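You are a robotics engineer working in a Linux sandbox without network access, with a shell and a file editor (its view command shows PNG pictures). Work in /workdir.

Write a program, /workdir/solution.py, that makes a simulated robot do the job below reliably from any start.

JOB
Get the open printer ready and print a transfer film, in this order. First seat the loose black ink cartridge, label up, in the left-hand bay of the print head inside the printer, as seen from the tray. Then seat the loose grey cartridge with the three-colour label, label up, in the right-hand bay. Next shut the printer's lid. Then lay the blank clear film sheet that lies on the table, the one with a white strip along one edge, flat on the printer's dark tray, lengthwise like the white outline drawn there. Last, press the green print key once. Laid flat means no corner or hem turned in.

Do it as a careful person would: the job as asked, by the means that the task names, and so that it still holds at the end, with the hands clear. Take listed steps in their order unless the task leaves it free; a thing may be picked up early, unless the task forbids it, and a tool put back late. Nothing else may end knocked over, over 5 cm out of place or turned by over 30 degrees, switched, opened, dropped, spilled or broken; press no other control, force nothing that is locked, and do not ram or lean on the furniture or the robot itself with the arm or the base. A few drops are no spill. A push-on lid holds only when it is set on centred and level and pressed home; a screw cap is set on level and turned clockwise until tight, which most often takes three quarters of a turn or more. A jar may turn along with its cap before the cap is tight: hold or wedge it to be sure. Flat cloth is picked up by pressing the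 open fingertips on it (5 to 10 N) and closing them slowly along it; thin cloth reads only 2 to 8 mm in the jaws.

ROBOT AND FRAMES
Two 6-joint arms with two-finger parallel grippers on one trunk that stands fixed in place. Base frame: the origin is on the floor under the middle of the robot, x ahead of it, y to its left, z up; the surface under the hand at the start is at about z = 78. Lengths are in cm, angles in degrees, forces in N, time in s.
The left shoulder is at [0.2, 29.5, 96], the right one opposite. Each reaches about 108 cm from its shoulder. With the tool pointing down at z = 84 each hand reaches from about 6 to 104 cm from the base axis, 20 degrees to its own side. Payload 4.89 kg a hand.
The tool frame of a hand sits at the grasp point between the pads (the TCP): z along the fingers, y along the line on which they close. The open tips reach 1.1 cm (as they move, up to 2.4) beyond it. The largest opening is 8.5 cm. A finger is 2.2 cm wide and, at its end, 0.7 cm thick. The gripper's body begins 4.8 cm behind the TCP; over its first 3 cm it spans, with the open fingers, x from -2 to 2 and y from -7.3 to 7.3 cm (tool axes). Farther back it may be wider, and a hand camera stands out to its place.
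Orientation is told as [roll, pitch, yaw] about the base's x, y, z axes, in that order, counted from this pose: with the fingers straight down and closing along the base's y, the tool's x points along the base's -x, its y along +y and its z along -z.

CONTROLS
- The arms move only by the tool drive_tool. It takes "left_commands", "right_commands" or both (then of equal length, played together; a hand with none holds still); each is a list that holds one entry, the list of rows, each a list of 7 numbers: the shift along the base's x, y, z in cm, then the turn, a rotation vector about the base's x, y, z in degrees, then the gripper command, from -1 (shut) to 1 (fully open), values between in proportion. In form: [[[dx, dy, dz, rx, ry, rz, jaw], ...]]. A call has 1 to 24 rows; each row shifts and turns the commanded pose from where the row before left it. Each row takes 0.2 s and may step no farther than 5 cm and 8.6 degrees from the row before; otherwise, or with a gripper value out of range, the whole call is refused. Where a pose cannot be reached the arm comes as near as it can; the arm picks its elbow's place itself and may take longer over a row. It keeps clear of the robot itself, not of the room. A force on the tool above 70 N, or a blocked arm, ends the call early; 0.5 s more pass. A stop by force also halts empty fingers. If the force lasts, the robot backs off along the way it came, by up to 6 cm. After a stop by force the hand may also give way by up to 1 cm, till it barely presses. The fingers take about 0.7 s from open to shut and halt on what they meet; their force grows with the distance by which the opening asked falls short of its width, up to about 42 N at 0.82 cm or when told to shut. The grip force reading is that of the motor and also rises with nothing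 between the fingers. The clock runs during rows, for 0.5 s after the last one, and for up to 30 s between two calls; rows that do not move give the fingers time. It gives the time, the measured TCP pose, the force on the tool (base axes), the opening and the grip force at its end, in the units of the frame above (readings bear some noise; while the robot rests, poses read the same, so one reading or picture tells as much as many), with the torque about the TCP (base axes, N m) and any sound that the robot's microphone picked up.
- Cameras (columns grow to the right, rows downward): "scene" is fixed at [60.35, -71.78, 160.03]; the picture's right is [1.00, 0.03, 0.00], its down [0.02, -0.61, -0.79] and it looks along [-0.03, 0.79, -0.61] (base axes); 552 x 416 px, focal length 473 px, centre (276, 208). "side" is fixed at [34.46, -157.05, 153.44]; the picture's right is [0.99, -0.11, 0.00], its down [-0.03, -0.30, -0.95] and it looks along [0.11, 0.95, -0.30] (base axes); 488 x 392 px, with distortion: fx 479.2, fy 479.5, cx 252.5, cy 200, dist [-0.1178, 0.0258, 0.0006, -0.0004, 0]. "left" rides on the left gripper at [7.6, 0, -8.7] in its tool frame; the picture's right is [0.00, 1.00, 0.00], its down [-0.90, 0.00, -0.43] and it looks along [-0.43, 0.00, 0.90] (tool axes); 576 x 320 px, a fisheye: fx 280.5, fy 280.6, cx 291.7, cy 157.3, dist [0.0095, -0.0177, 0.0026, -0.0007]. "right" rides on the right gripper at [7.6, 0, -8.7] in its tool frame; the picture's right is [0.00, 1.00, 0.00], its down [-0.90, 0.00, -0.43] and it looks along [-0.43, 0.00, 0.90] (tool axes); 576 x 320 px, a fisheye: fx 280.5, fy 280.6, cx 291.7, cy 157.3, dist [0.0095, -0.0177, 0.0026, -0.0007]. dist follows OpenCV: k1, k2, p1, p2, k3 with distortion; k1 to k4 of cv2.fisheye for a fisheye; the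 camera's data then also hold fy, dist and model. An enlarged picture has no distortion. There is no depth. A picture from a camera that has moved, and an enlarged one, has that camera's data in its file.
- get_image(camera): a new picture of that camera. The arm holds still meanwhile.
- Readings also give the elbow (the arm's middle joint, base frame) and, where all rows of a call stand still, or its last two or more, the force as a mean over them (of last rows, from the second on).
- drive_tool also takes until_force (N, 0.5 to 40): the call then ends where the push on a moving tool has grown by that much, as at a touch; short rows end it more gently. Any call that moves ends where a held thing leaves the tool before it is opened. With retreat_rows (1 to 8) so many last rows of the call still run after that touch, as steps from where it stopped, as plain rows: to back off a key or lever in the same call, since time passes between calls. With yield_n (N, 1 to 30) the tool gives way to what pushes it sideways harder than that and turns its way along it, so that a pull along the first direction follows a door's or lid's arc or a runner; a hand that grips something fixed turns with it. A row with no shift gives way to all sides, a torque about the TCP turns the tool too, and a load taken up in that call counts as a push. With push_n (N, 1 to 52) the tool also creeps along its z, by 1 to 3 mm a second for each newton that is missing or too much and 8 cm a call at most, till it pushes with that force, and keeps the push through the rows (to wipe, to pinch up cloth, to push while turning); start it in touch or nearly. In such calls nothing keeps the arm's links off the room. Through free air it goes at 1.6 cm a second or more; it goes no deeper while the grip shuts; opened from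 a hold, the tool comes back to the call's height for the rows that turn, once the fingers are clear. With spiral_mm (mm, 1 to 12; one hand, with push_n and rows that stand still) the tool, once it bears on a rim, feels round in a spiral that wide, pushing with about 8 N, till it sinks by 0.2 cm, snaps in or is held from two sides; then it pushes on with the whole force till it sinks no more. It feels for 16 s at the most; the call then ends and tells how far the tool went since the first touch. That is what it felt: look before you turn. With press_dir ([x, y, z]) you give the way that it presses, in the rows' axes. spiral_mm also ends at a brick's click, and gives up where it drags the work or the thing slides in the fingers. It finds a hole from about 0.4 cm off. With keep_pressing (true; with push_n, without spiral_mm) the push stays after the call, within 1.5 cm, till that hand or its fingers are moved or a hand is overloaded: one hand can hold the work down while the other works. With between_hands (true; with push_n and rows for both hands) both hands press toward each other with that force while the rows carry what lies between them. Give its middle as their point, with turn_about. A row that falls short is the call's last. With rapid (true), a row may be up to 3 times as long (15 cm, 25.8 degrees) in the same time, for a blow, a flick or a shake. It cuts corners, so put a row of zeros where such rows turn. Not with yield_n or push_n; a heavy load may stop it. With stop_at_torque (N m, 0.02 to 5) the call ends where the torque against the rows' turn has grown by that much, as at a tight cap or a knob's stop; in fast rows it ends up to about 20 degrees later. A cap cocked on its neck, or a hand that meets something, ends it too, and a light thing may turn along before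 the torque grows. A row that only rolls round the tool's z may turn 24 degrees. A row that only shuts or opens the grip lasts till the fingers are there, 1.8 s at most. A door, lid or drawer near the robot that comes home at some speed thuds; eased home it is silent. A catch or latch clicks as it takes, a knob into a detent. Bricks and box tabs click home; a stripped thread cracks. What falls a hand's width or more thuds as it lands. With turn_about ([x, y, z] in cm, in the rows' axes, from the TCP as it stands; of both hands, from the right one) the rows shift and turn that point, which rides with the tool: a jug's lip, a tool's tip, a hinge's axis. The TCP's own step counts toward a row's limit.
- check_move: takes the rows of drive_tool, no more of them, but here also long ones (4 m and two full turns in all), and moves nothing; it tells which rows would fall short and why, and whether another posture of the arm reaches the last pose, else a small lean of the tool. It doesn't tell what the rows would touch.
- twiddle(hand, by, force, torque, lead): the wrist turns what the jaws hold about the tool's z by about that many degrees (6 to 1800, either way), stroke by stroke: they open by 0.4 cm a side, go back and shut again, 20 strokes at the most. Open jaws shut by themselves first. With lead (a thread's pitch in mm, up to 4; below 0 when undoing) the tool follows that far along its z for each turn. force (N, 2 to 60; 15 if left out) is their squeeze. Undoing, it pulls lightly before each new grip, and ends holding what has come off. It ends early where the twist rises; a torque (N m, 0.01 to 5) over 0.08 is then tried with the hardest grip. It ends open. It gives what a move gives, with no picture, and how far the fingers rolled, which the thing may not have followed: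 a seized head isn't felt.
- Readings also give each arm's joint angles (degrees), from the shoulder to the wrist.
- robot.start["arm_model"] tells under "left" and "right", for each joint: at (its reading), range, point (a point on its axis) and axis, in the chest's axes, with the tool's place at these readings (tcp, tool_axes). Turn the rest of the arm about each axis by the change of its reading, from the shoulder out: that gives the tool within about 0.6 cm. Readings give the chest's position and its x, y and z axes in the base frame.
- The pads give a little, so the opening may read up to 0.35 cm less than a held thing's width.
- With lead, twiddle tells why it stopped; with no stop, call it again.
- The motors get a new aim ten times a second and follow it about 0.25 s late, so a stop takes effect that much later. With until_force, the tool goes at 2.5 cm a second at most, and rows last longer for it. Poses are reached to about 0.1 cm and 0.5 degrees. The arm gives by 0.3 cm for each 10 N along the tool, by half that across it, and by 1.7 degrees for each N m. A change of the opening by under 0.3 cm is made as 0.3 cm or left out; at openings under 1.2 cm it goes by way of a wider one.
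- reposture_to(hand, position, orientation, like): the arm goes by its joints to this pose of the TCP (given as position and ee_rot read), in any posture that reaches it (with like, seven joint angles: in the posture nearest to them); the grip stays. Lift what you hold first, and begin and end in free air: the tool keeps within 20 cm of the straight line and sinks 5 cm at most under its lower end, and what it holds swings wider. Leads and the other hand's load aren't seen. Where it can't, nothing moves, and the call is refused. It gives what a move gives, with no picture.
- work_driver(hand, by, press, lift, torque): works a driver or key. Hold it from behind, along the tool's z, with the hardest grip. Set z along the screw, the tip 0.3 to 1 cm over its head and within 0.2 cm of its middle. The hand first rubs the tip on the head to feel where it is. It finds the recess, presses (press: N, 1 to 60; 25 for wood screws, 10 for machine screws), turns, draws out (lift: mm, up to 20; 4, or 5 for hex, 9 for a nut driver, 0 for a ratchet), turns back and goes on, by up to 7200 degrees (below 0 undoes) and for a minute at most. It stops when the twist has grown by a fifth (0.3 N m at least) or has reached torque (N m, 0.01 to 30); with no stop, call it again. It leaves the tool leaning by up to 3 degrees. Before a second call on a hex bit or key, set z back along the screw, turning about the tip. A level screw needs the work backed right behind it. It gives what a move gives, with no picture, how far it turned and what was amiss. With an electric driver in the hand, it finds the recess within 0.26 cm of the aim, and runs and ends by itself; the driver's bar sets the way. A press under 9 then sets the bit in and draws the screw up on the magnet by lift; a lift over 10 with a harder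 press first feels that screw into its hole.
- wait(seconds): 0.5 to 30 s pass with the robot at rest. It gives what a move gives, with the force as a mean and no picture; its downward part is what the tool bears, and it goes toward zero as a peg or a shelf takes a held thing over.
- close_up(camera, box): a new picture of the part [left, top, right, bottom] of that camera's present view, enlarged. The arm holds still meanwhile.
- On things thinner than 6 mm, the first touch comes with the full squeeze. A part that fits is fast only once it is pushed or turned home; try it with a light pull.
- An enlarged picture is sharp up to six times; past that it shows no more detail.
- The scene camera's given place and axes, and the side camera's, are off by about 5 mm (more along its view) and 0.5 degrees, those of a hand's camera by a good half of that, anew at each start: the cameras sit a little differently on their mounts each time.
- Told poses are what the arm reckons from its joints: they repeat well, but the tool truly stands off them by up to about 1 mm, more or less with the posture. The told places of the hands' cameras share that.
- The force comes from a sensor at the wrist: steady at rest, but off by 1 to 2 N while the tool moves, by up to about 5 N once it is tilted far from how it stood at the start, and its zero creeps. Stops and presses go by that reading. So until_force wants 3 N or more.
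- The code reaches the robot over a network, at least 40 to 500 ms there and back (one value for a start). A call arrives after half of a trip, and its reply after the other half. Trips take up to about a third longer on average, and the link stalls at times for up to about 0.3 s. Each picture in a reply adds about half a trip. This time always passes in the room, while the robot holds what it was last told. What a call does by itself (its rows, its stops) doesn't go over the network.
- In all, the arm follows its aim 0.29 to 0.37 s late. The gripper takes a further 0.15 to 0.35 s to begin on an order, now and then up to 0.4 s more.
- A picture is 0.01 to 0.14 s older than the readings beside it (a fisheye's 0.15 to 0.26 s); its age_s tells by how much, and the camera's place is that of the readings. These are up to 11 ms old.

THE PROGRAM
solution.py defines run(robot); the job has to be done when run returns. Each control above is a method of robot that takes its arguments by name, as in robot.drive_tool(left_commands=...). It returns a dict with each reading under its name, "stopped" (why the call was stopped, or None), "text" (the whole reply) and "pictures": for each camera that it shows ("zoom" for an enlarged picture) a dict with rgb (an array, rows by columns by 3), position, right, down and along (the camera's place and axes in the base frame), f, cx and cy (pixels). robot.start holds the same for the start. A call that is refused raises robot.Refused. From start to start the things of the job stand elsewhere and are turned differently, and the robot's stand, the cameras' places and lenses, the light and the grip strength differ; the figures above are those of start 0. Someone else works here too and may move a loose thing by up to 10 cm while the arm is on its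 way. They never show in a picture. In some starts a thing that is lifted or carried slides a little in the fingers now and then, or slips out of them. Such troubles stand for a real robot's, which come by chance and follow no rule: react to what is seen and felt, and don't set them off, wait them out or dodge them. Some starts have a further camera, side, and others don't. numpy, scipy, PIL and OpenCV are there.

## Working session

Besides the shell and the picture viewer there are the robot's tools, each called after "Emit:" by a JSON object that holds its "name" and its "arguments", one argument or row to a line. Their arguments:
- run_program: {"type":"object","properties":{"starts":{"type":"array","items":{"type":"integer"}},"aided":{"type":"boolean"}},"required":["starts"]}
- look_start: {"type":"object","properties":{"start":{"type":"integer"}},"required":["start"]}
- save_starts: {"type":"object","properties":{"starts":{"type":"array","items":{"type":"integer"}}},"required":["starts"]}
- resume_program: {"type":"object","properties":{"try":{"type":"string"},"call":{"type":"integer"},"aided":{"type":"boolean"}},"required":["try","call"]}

Start 0 reads:
t: 0.0
left_position: [36.6, 13.01, 129.29]
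left_ee_rot: [0.0, -0.1, 0.0]
left_ft_force: [0.0, 0.0, 0.0]
left_wrist_torque: [0.0, 0.0, 0.0]
left_width: 8.52
left_gripper_force: 0.0
left_joint angles: [24.9, -8.3, 0.0, 75.1, 66.9, 90.0, 24.9]
left_elbow: [0.21, 43.88, 138.08]
right_position: [37.32, -10.79, 129.71]
right_ee_rot: [0.0, 0.0, -0.1]
right_ft_force: [0.0, 0.0, 0.0]
right_wrist_torque: [0.0, 0.0, 0.0]
right_width: 8.52
right_gripper_force: 0.0
right_joint angles: [27.2, -5.2, 0.0, 71.8, 66.6, 90.0, 27.3]
right_elbow: [2.3, -43.1, 138.31]
chest position: [0.01, -0.02, 95.99]
chest axes: [[1.0, -0.0002, 0.0], [0.0002, 1.0, 0.0], [0.0, 0.0, 1.0]]
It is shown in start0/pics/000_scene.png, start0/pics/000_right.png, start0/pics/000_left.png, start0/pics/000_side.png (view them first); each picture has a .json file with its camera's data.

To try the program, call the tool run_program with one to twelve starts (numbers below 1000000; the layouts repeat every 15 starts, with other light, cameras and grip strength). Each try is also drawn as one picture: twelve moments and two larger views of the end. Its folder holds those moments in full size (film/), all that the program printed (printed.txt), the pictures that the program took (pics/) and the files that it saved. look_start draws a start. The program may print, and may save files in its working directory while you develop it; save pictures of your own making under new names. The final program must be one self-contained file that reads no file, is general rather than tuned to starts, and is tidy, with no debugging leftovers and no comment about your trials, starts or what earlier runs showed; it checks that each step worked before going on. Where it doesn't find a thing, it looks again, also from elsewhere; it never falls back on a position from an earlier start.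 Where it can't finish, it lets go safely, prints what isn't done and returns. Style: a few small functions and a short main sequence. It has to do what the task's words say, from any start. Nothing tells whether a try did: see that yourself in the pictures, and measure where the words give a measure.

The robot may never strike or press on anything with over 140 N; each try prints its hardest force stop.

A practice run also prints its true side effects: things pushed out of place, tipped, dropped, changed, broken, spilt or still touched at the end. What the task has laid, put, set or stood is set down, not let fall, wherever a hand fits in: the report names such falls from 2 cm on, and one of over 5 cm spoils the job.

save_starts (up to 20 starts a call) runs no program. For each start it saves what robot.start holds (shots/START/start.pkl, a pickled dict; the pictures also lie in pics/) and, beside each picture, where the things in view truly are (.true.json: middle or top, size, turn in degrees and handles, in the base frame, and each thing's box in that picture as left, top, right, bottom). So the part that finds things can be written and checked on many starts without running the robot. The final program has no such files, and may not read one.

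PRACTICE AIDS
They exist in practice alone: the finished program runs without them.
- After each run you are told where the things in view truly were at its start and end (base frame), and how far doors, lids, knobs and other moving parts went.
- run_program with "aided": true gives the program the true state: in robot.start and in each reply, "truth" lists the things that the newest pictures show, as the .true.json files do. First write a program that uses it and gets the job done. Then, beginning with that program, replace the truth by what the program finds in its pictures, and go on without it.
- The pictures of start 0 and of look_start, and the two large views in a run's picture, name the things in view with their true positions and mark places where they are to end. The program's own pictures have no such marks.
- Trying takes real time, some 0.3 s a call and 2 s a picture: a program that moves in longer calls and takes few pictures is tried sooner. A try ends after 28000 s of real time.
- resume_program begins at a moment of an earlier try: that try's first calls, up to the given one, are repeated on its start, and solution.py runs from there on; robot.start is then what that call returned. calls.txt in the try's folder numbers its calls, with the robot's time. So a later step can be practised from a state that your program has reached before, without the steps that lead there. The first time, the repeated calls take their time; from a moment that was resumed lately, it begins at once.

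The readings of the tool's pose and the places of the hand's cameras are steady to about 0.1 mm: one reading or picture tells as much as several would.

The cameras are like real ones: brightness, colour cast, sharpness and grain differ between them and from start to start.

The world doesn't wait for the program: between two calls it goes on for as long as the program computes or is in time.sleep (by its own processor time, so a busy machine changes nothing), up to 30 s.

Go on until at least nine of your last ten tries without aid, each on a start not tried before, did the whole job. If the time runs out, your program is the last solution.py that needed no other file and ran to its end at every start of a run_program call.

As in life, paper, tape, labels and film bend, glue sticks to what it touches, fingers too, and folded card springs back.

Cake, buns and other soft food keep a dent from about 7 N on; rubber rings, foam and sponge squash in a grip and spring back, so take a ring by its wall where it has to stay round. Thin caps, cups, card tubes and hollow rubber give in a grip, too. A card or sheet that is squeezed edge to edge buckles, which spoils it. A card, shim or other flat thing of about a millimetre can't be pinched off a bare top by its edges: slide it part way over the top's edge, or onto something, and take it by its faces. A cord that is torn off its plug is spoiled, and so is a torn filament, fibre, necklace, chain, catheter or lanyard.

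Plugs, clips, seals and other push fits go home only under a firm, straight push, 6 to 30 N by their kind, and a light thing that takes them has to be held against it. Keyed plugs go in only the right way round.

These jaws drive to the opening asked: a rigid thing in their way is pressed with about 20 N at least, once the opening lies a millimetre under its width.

```bash
cd /workdir; ls -laR . | head -60; cat start0/pics/*.json | head -150; nproc; free -g; python3 -c "import cv2, scipy, numpy, PIL; print(cv2.__version__, scipy.__version__, numpy.__version__, PIL.__version__)"
```

```text
.:
total 16
drwxr-xr-x  4 agent agent 4096 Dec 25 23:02 .
drwxr-xr-x 22 root  root  4096 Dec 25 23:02 ..
drwxr-xr-x  2 agent agent 4096 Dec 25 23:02 pics
drwxr-xr-x  3 agent agent 4096 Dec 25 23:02 start0

./pics:
total 8
drwxr-xr-x 2 agent agent 4096 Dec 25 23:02 .
drwxr-xr-x 4 agent agent 4096 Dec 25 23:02 ..

./start0:
total 12
drwxr-xr-x 3 agent agent 4096 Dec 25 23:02 .
drwxr-xr-x 4 agent agent 4096 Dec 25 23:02 ..
drwxr-xr-x 2 agent agent 4096 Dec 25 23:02 pics

./start0/pics:
total 1208
drwxr-xr-x 2 agent agent   4096 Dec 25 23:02 .
drwxr-xr-x 3 agent agent   4096 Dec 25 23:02 ..
-rw-r--r-- 1 agent agent    271 Jan  1  1970 000_left.json
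-rw-r--r-- 1 agent agent 274465 Jan  1  1970 000_left.png
-rw-r--r-- 1 agent agent    268 Jan  1  1970 000_right.json
-rw-r--r-- 1 agent agent 268958 Jan  1  1970 000_right.png
-rw-r--r-- 1 agent agent    196 Jan  1  1970 000_scene.json
-rw-r--r-- 1 agent agent 347130 Jan  1  1970 000_scene.png
-rw-r--r-- 1 agent agent    277 Jan  1  1970 000_side.json
-rw-r--r-- 1 agent agent 311342 Jan  1  1970 000_side.png
{"position": [29.06, 13.03, 137.93], "right": [-0.0013, 1.0, -0.0004], "down": [0.9023, 0.0014, 0.4311], "along": [0.4311, 0.0001, -0.9023], "f": 280.5, "cx": 291.7, "cy": 157.3, "fy": 280.6, "dist": [0.0095, -0.0177, 0.0026, -0.0007], "model": "fisheye", "age_s": 0.216}{"position": [29.58, -10.83, 138.37], "right": [-0.0002, 1.0, -0.0], "down": [0.9029, 0.0002, 0.4298], "along": [0.4298, 0.0001, -0.9029], "f": 280.5, "cx": 291.7, "cy": 157.3, "fy": 280.6, "dist": [0.0095, -0.0177, 0.0026, -0.0007], "model": "fisheye", "age_s": 0.19}{"position": [60.35, -71.78, 160.03], "right": [0.9994, 0.0336, 0.0], "down": [0.0204, -0.6074, -0.7941], "along": [-0.0267, 0.7937, -0.6077], "f": 472.6, "cx": 276.0, "cy": 208.0, "age_s": 0.053}{"position": [34.46, -157.05, 153.44], "right": [0.9938, -0.1109, 0.0], "down": [-0.0331, -0.2967, -0.9544], "along": [0.1058, 0.9485, -0.2985], "f": 479.2, "cx": 252.5, "cy": 200.0, "fy": 479.5, "dist": [-0.1178, 0.0258, 0.0006, -0.0004, 0], "model": "radial", "age_s": 0.055}2
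               total        used        free      shared  buff/cache   available
Mem:               3           0           3           0           0           3
Swap:              0           0           0
4.12.0 1.16.1 2.3.5 12.3.0
```

View /workdir/start0/pics/000_scene.png

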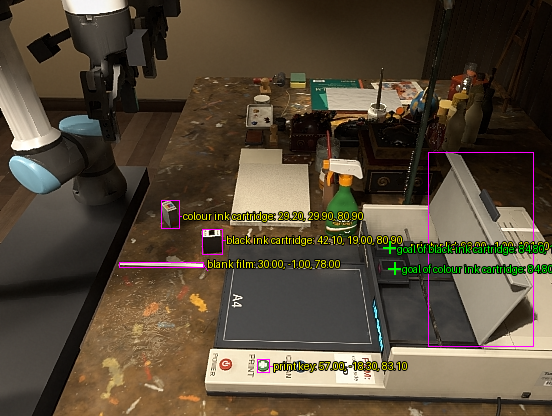

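View /workdir/start0/pics/000_right.png

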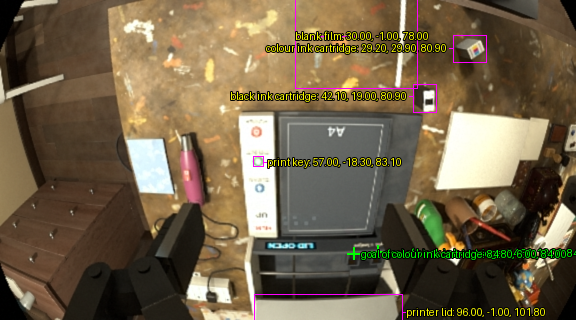

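View /workdir/start0/pics/000_left.png

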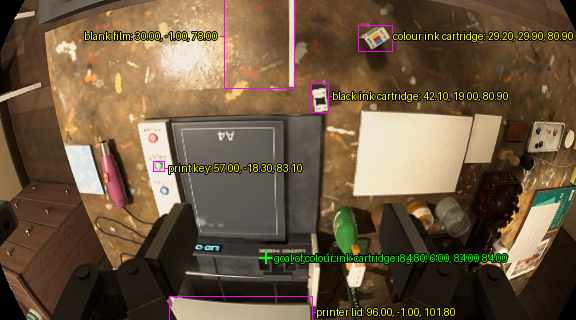

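View /workdir/start0/pics/000_side.png

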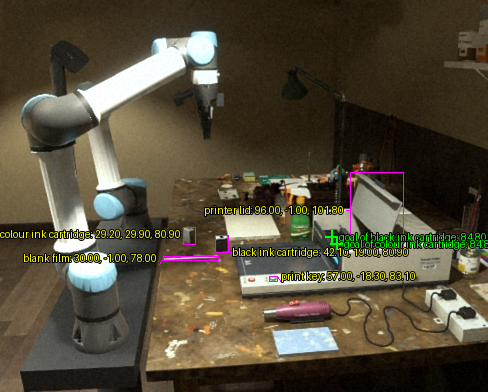

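Emit:
{"name": "save_starts", "arguments": {
  "starts": [0,1,2,3,4,5,6,7,8,9,10,11,12,13,14,15,16,17,18,19]
}}

```text
shots/0: start.pkl, pics/000_scene.true.json, pics/000_right.true.json, pics/000_left.true.json, pics/000_side.true.json
shots/1: start.pkl, pics/000_scene.true.json, pics/000_right.true.json, pics/000_left.true.json, pics/000_side.true.json
shots/2: start.pkl, pics/000_scene.true.json, pics/000_right.true.json, pics/000_left.true.json, pics/000_side.true.json
shots/3: start.pkl, pics/000_scene.true.json, pics/000_right.true.json, pics/000_left.true.json, pics/000_side.true.json
shots/4: start.pkl, pics/000_scene.true.json, pics/000_right.true.json, pics/000_left.true.json, pics/000_side.true.json
shots/5: start.pkl, pics/000_scene.true.json, pics/000_right.true.json, pics/000_left.true.json, pics/000_side.true.json
shots/6: start.pkl, pics/000_scene.true.json, pics/000_right.true.json, pics/000_left.true.json, pics/000_side.true.json
shots/7: start.pkl, pics/000_scene.true.json, pics/000_right.true.json, pics/000_left.true.json, pics/000_side.true.json
shots/8: start.pkl, pics/000_scene.true.json, pics/000_right.true.json, pics/000_left.true.json, pics/000_side.true.json
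shots/9: start.pkl, pics/000_scene.true.json, pics/000_right.true.json, pics/000_left.true.json, pics/000_side.true.json
shots/10: start.pkl, pics/000_scene.true.json, pics/000_right.true.json, pics/000_left.true.json, pics/000_side.true.json
shots/11: start.pkl, pics/000_scene.true.json, pics/000_right.true.json, pics/000_left.true.json, pics/000_side.true.json
shots/12: start.pkl, pics/000_scene.true.json, pics/000_right.true.json, pics/000_left.true.json, pics/000_side.true.json
shots/13: start.pkl, pics/000_scene.true.json, pics/000_right.true.json, pics/000_left.true.json, pics/000_side.true.json
shots/14: start.pkl, pics/000_scene.true.json, pics/000_right.true.json, pics/000_left.true.json, pics/000_side.true.json
shots/15: start.pkl, pics/000_scene.true.json, pics/000_right.true.json, pics/000_left.true.json, pics/000_side.true.json
shots/16: start.pkl, pics/000_scene.true.json, pics/000_right.true.json, pics/000_left.true.json, pics/000_side.true.json
shots/17: start.pkl, pics/000_scene.true.json, pics/000_right.true.json, pics/000_left.true.json, pics/000_side.true.json
shots/18: start.pkl, pics/000_scene.true.json, pics/000_right.true.json, pics/000_left.true.json, pics/000_side.true.json
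shots/19: start.pkl, pics/000_scene.true.json, pics/000_right.true.json, pics/000_left.true.json, pics/000_side.true.json
```

```bash
cd /workdir; ls shots/0 shots/0/pics; for f in shots/0/pics/*.true.json; do echo $f; cat $f; echo; done; python3 -c "
import pickle
d=pickle.load(open('shots/0/start.pkl','rb'))
for k,v in d.items():
    if k=='pictures':
        for c,p in v.items(): print(c,{a:(b if a!='rgb' else b.shape) for a,b in p.items()})
    else: print(k,v)
"
```

```text
shots/0:
pics
start.pkl

shots/0/pics:
000_left.json
000_left.png
000_left.true.json
000_right.json
000_right.png
000_right.true.json
000_scene.json
000_scene.png
000_scene.true.json
000_side.json
000_side.png
000_side.true.json
shots/0/pics/000_left.true.json
{"time_s": 0.0, "things": [{"name": "black ink cartridge", "centre": [42.1, 19.0, 80.9], "size": [2.6, 4.6, 5.8], "yaw": -81.0, "tilt": 0, "foot_top_z": [78.0, 83.8], "box": [311, 83, 328, 112]}, {"name": "black cartridge bay", "top": [84.8, 13.0, 84.0], "size": [2.9, 4.9], "yaw": -90.0}, {"name": "colour ink cartridge", "centre": [29.2, 29.9, 80.9], "size": [2.6, 4.6, 5.8], "yaw": -144.0, "tilt": 0, "foot_top_z": [78.0, 83.8], "box": [358, 25, 392, 51]}, {"name": "colour cartridge bay", "top": [84.8, 6.0, 84.0], "size": [2.9, 4.9], "yaw": -90.0}, {"name": "printer lid", "centre": [96.0, -1.0, 101.8], "handles": [[97.7, -1.0, 109.1]], "moves": "turns", "axis": [0.0, 1.0, 0.0], "pivot": [94.3, -1.0, 93.0], "now": 105.0, "shut_open": [0.0, 105.0], "box": [169, 296, 312, 354]}, {"name": "blank film", "centre": [30.0, -1.0, 78.0], "corners": [[40.5, -15.9, 78.0], [40.5, 13.8, 78.0], [19.5, 13.8, 78.0], [19.5, -15.9, 78.0]], "top_z": 78.1, "own_corners": [[40.5, -15.9, 78.0], [19.5, -15.9, 78.0], [19.5, 13.8, 78.0], [40.5, 13.8, 78.0]], "lies_open":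 1.0, "box": [224, -11, 294, 88]}, {"name": "printer tray", "top": [63.5, -1.0, 81.5], "size": [24.0, 32.0], "yaw": -90.0}, {"name": "print key", "centre": [57.0, -18.3, 83.1], "handles": [[57.0, -18.3, 83.5]], "moves": "slides", "axis": [0.0, 0.0, -1.0], "now": -0.0, "shut_open": [0.0, 0.2], "box": [153, 161, 164, 171]}]}
shots/0/pics/000_right.true.json
{"time_s": 0.0, "things": [{"name": "black ink cartridge", "centre": [42.1, 19.0, 80.9], "size": [2.6, 4.6, 5.8], "yaw": -81.0, "tilt": 0, "foot_top_z": [78.0, 83.8], "box": [413, 84, 436, 112]}, {"name": "black cartridge bay", "top": [84.8, 13.0, 84.0], "size": [2.9, 4.9], "yaw": -90.0}, {"name": "colour ink cartridge", "centre": [29.2, 29.9, 80.9], "size": [2.6, 4.6, 5.8], "yaw": -144.0, "tilt": 0, "foot_top_z": [78.0, 83.8], "box": [453, 35, 486, 62]}, {"name": "colour cartridge bay", "top": [84.8, 6.0, 84.0], "size": [2.9, 4.9], "yaw": -90.0}, {"name": "printer lid", "centre": [96.0, -1.0, 101.8], "handles": [[97.7, -1.0, 109.1]], "moves": "turns", "axis": [0.0, 1.0, 0.0], "pivot": [94.3, -1.0, 93.0], "now": 105.0, "shut_open": [0.0, 105.0], "box": [254, 294, 402, 345]}, {"name": "blank film", "centre": [30.0, -1.0, 78.0], "corners": [[40.5, -15.9, 78.0], [40.5, 13.8, 78.0], [19.5, 13.8, 78.0], [19.5, -15.9, 78.0]], "top_z": 78.1, "own_corners": [[40.5, -15.9, 78.0], [19.5, -15.9, 78.0], [19.5, 13.8, 78.0], [40.5, 13.8, 78.0]], "lies_open": 1.0, "box": [295, -13, 417, 88]}, {"name": "printer tray", "top": [63.5, -1.0, 81.5], "size": [24.0, 32.0], "yaw": -90.0}, {"name": "print key", "centre": [57.0, -18.3, 83.1], "handles": [[57.0, -18.3, 83.5]], "moves": "slides", "axis": [0.0, 0.0, -1.0], "now": -0.0, "shut_open": [0.0, 0.2], "box": [253, 156, 263, 166]}]}
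shots/0/pics/000_scene.true.json
{"time_s": 0.0, "things": [{"name": "black ink cartridge", "centre": [42.1, 19.0, 80.9], "size": [2.6, 4.6, 5.8], "yaw": -81.0, "tilt": 0, "foot_top_z": [78.0, 83.8], "box": [202, 229, 222, 254]}, {"name": "black cartridge bay", "top": [84.8, 13.0, 84.0], "size": [2.9, 4.9], "yaw": -90.0}, {"name": "colour ink cartridge", "centre": [29.2, 29.9, 80.9], "size": [2.6, 4.6, 5.8], "yaw": -144.0, "tilt": 0, "foot_top_z": [78.0, 83.8], "box": [161, 200, 179, 228]}, {"name": "colour cartridge bay", "top": [84.8, 6.0, 84.0], "size": [2.9, 4.9], "yaw": -90.0}, {"name": "printer lid", "centre": [96.0, -1.0, 101.8], "handles": [[97.7, -1.0, 109.1]], "moves": "turns", "axis": [0.0, 1.0, 0.0], "pivot": [94.3, -1.0, 93.0], "now": 105.0, "shut_open": [0.0, 105.0], "box": [428, 152, 533, 346]}, {"name": "blank film", "centre": [30.0, -1.0, 78.0], "corners": [[40.5, -15.9, 78.0], [40.5, 13.8, 78.0], [19.5, 13.8, 78.0], [19.5, -15.9, 78.0]], "top_z": 78.1, "own_corners": [[40.5, -15.9, 78.0], [19.5, -15.9, 78.0], [19.5, 13.8, 78.0], [40.5, 13.8, 78.0]], "lies_open": 1.0, "box": [119, 262, 203, 267]}, {"name": "printer tray", "top": [63.5, -1.0, 81.5], "size": [24.0, 32.0], "yaw": -90.0}, {"name": "print key", "centre": [57.0, -18.3, 83.1], "handles": [[57.0, -18.3, 83.5]], "moves": "slides", "axis": [0.0, 0.0, -1.0], "now": -0.0, "shut_open": [0.0, 0.2], "box": [257, 359, 269, 372]}]}
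shots/0/pics/000_side.true.json
{"time_s": 0.0, "things": [{"name": "black ink cartridge", "centre": [42.1, 19.0, 80.9], "size": [2.6, 4.6, 5.8], "yaw": -81.0, "tilt": 0, "foot_top_z": [78.0, 83.8], "box": [215, 235, 228, 252]}, {"name": "black cartridge bay", "top": [84.8, 13.0, 84.0], "size": [2.9, 4.9], "yaw": -90.0}, {"name": "colour ink cartridge", "centre": [29.2, 29.9, 80.9], "size": [2.6, 4.6, 5.8], "yaw": -144.0, "tilt": 0, "foot_top_z": [78.0, 83.8], "box": [183, 227, 195, 244]}, {"name": "colour cartridge bay", "top": [84.8, 6.0, 84.0], "size": [2.9, 4.9], "yaw": -90.0}, {"name": "printer lid", "centre": [96.0, -1.0, 101.8], "handles": [[97.7, -1.0, 109.1]], "moves": "turns", "axis": [0.0, 1.0, 0.0], "pivot": [94.3, -1.0, 93.0], "now": 105.0, "shut_open": [0.0, 105.0], "box": [350, 172, 403, 246]}, {"name": "blank film", "centre": [30.0, -1.0, 78.0], "corners": [[40.5, -15.9, 78.0], [40.5, 13.8, 78.0], [19.5, 13.8, 78.0], [19.5, -15.9, 78.0]], "top_z": 78.1, "own_corners": [[40.5, -15.9, 78.0], [19.5, -15.9, 78.0], [19.5, 13.8, 78.0], [40.5, 13.8, 78.0]], "lies_open": 1.0, "box": [163, 256, 218, 260]}, {"name": "printer tray", "top": [63.5, -1.0, 81.5], "size": [24.0, 32.0], "yaw": -90.0}, {"name": "print key", "centre": [57.0, -18.3, 83.1], "handles": [[57.0, -18.3, 83.5]], "moves": "slides", "axis": [0.0, 0.0, -1.0], "now": -0.0, "shut_open": [0.0, 0.2], "box": [269, 276, 277, 281]}]}
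stopped None
text t: 0.0
left_position: [36.6, 13.01, 129.29]
left_ee_rot: [0.0, -0.1, 0.0]
left_ft_force: [0.0, 0.0, 0.0]
left_wrist_torque: [0.0, 0.0, 0.0]
left_width: 8.52
left_gripper_force: 0.0
left_joint angles: [24.9, -8.3, 0.0, 75.1, 66.9, 90.0, 24.9]
left_elbow: [0.21, 43.88, 138.08]
right_position: [37.32, -10.79, 129.71]
right_ee_rot: [0.0, 0.0, -0.1]
right_ft_force: [0.0, 0.0, 0.0]
right_wrist_torque: [0.0, 0.0, 0.0]
right_width: 8.52
right_gripper_force: 0.0
right_joint angles: [27.2, -5.2, 0.0, 71.8, 66.6, 90.0, 27.3]
right_elbow: [2.3, -43.1, 138.31]
chest position: [0.01, -0.02, 95.99]
chest axes: [[1.0, -0.0002, 0.0], [0.0002, 1.0, 0.0], [0.0, 0.0, 1.0]]
t 0.0
left_position [36.6, 13.01, 129.29]
left_ee_rot [0.0, -0.1, 0.0]
left_ft_force [0.0, 0.0, 0.0]
left_wrist_torque [0.0, 0.0, 0.0]
left_width 8.52
left_gripper_force 0.0
left_joint angles [24.9, -8.3, 0.0, 75.1, 66.9, 90.0, 24.9]
left_elbow [0.21, 43.88, 138.08]
right_position [37.32, -10.79, 129.71]
right_ee_rot [0.0, 0.0, -0.1]
right_ft_force [0.0, 0.0, 0.0]
right_wrist_torque [0.0, 0.0, 0.0]
right_width 8.52
right_gripper_force 0.0
right_joint angles [27.2, -5.2, 0.0, 71.8, 66.6, 90.0, 27.3]
right_elbow [2.3, -43.1, 138.31]
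chest position [0.01, -0.02, 95.99]
chest axes [[1.0, -0.0002, 0.0], [0.0002, 1.0, 0.0], [0.0, 0.0, 1.0]]
scene {'position': array([ 60.35, -71.78, 160.03]), 'right': array([0.9994, 0.0336, 0.    ]), 'down': array([ 0.0204, -0.6074, -0.7941]), 'along': array([-0.0267,  0.7937, -0.6077]), 'f': 472.6, 'cx': 276.0, 'cy': 208.0, 'age_s': 0.053, 'rgb': (416, 552, 3)}
right {'position': array([ 29.58, -10.83, 138.37]), 'right': array([-2.e-04,  1.e+00, -0.e+00]), 'down': array([9.029e-01, 2.000e-04, 4.298e-01]), 'along': array([ 4.298e-01,  1.000e-04, -9.029e-01]), 'f': 280.5, 'cx': 291.7, 'cy': 157.3, 'fy': 280.6, 'dist': array([ 0.0095, -0.0177,  0.0026, -0.0007]), 'model': 'fisheye', 'age_s': 0.19, 'rgb': (320, 576, 3)}
left {'position': array([ 29.06,  13.03, 137.93]), 'right': array([-1.3e-03,  1.0e+00, -4.0e-04]), 'down': array([0.9023, 0.0014, 0.4311]), 'along': array([ 4.311e-01,  1.000e-04, -9.023e-01]), 'f': 280.5, 'cx': 291.7, 'cy': 157.3, 'fy': 280.6, 'dist': array([ 0.0095, -0.0177,  0.0026, -0.0007]), 'model': 'fisheye', 'age_s': 0.216, 'rgb': (320, 576, 3)}
side {'position': array([  34.46, -157.05,  153.44]), 'right': array([ 0.9938, -0.1109,  0.    ]), 'down': array([-0.0331, -0.2967, -0.9544]), 'along': array([ 0.1058,  0.9485, -0.2985]), 'f': 479.2, 'cx': 252.5, 'cy': 200.0, 'fy': 479.5, 'dist': array([-0.1178,  0.0258,  0.0006, -0.0004,  0.    ]), 'model': 'radial', 'age_s': 0.055, 'rgb': (392, 488, 3)}
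arm_model {'left': {'at': [24.92, -8.29, 0.0, 75.13, 66.92, 90.02, 24.92], 'range': [[-170.0, 170.0], [-95.0, 112.0], [0.0, 0.0], [2.0, 164.0], [-66.0, 273.0], [-170.0, 170.0], [-175.0, 175.0]], 'point': [[6.0, 42.0, 0.0], [0.18, 29.49, 0.0], [0.18, 29.49, 0.0], [0.15, 43.95, 42.06], [32.84, 28.76, 57.47], [27.48, 17.24, 57.47], [36.57, 13.02, 47.48]], 'axis': [[0.0, 0.0, -1.0], [0.4214, 0.9069, 0.0], [0.0, 0.0, 0.0], [0.4214, 0.9069, 0.0], [-0.4214, -0.9069, 0.0], [0.9069, -0.4214, 0.0013], [-0.0013, 0.0002, 1.0]], 'slides': [False, False, False, False, False, False, False], 'tcp': [36.58, 13.02, 33.28], 'tool_axes': [[-1.0, 0.0, -0.0013], [0.0, 1.0, -0.0002], [0.0013, -0.0002, -1.0]]}, 'right': {'at': [27.25, -5.18, 0.0, 71.76, 66.57, 89.99, 27.31], 'range': [[-170.0, 170.0], [-95.0, 112.0], [0.0, 0.0], [2.0, 164.0], [-66.0, 273.0], [-170.0, 170.0], [-175.0, 175.0]], 'point': [[6.0, -42.0, 0.0], [-0.32, -29.73, 0.0], [-0.32, -29.73, 0.0], [2.27, -43.13, 42.33], [34.25, -26.67, 57.91], [28.43, -15.38, 57.91], [37.32, -10.8, 47.9]], 'axis': [[0.0, 0.0, 1.0], [-0.4578, 0.889, 0.0], [0.0, 0.0, 0.0], [-0.4578, 0.889, 0.0], [0.4578, -0.889, 0.0], [-0.889, -0.4578, 0.0002], [-0.0003, 0.0001, -1.0]], 'slides': [False, False, False, False, False, False, False], 'tcp': [37.32, -10.79, 33.7], 'tool_axes': [[-1.0, 0.0011, 0.0003], [0.0011, 1.0, 0.0001], [-0.0003, 0.0001, -1.0]]}}
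```

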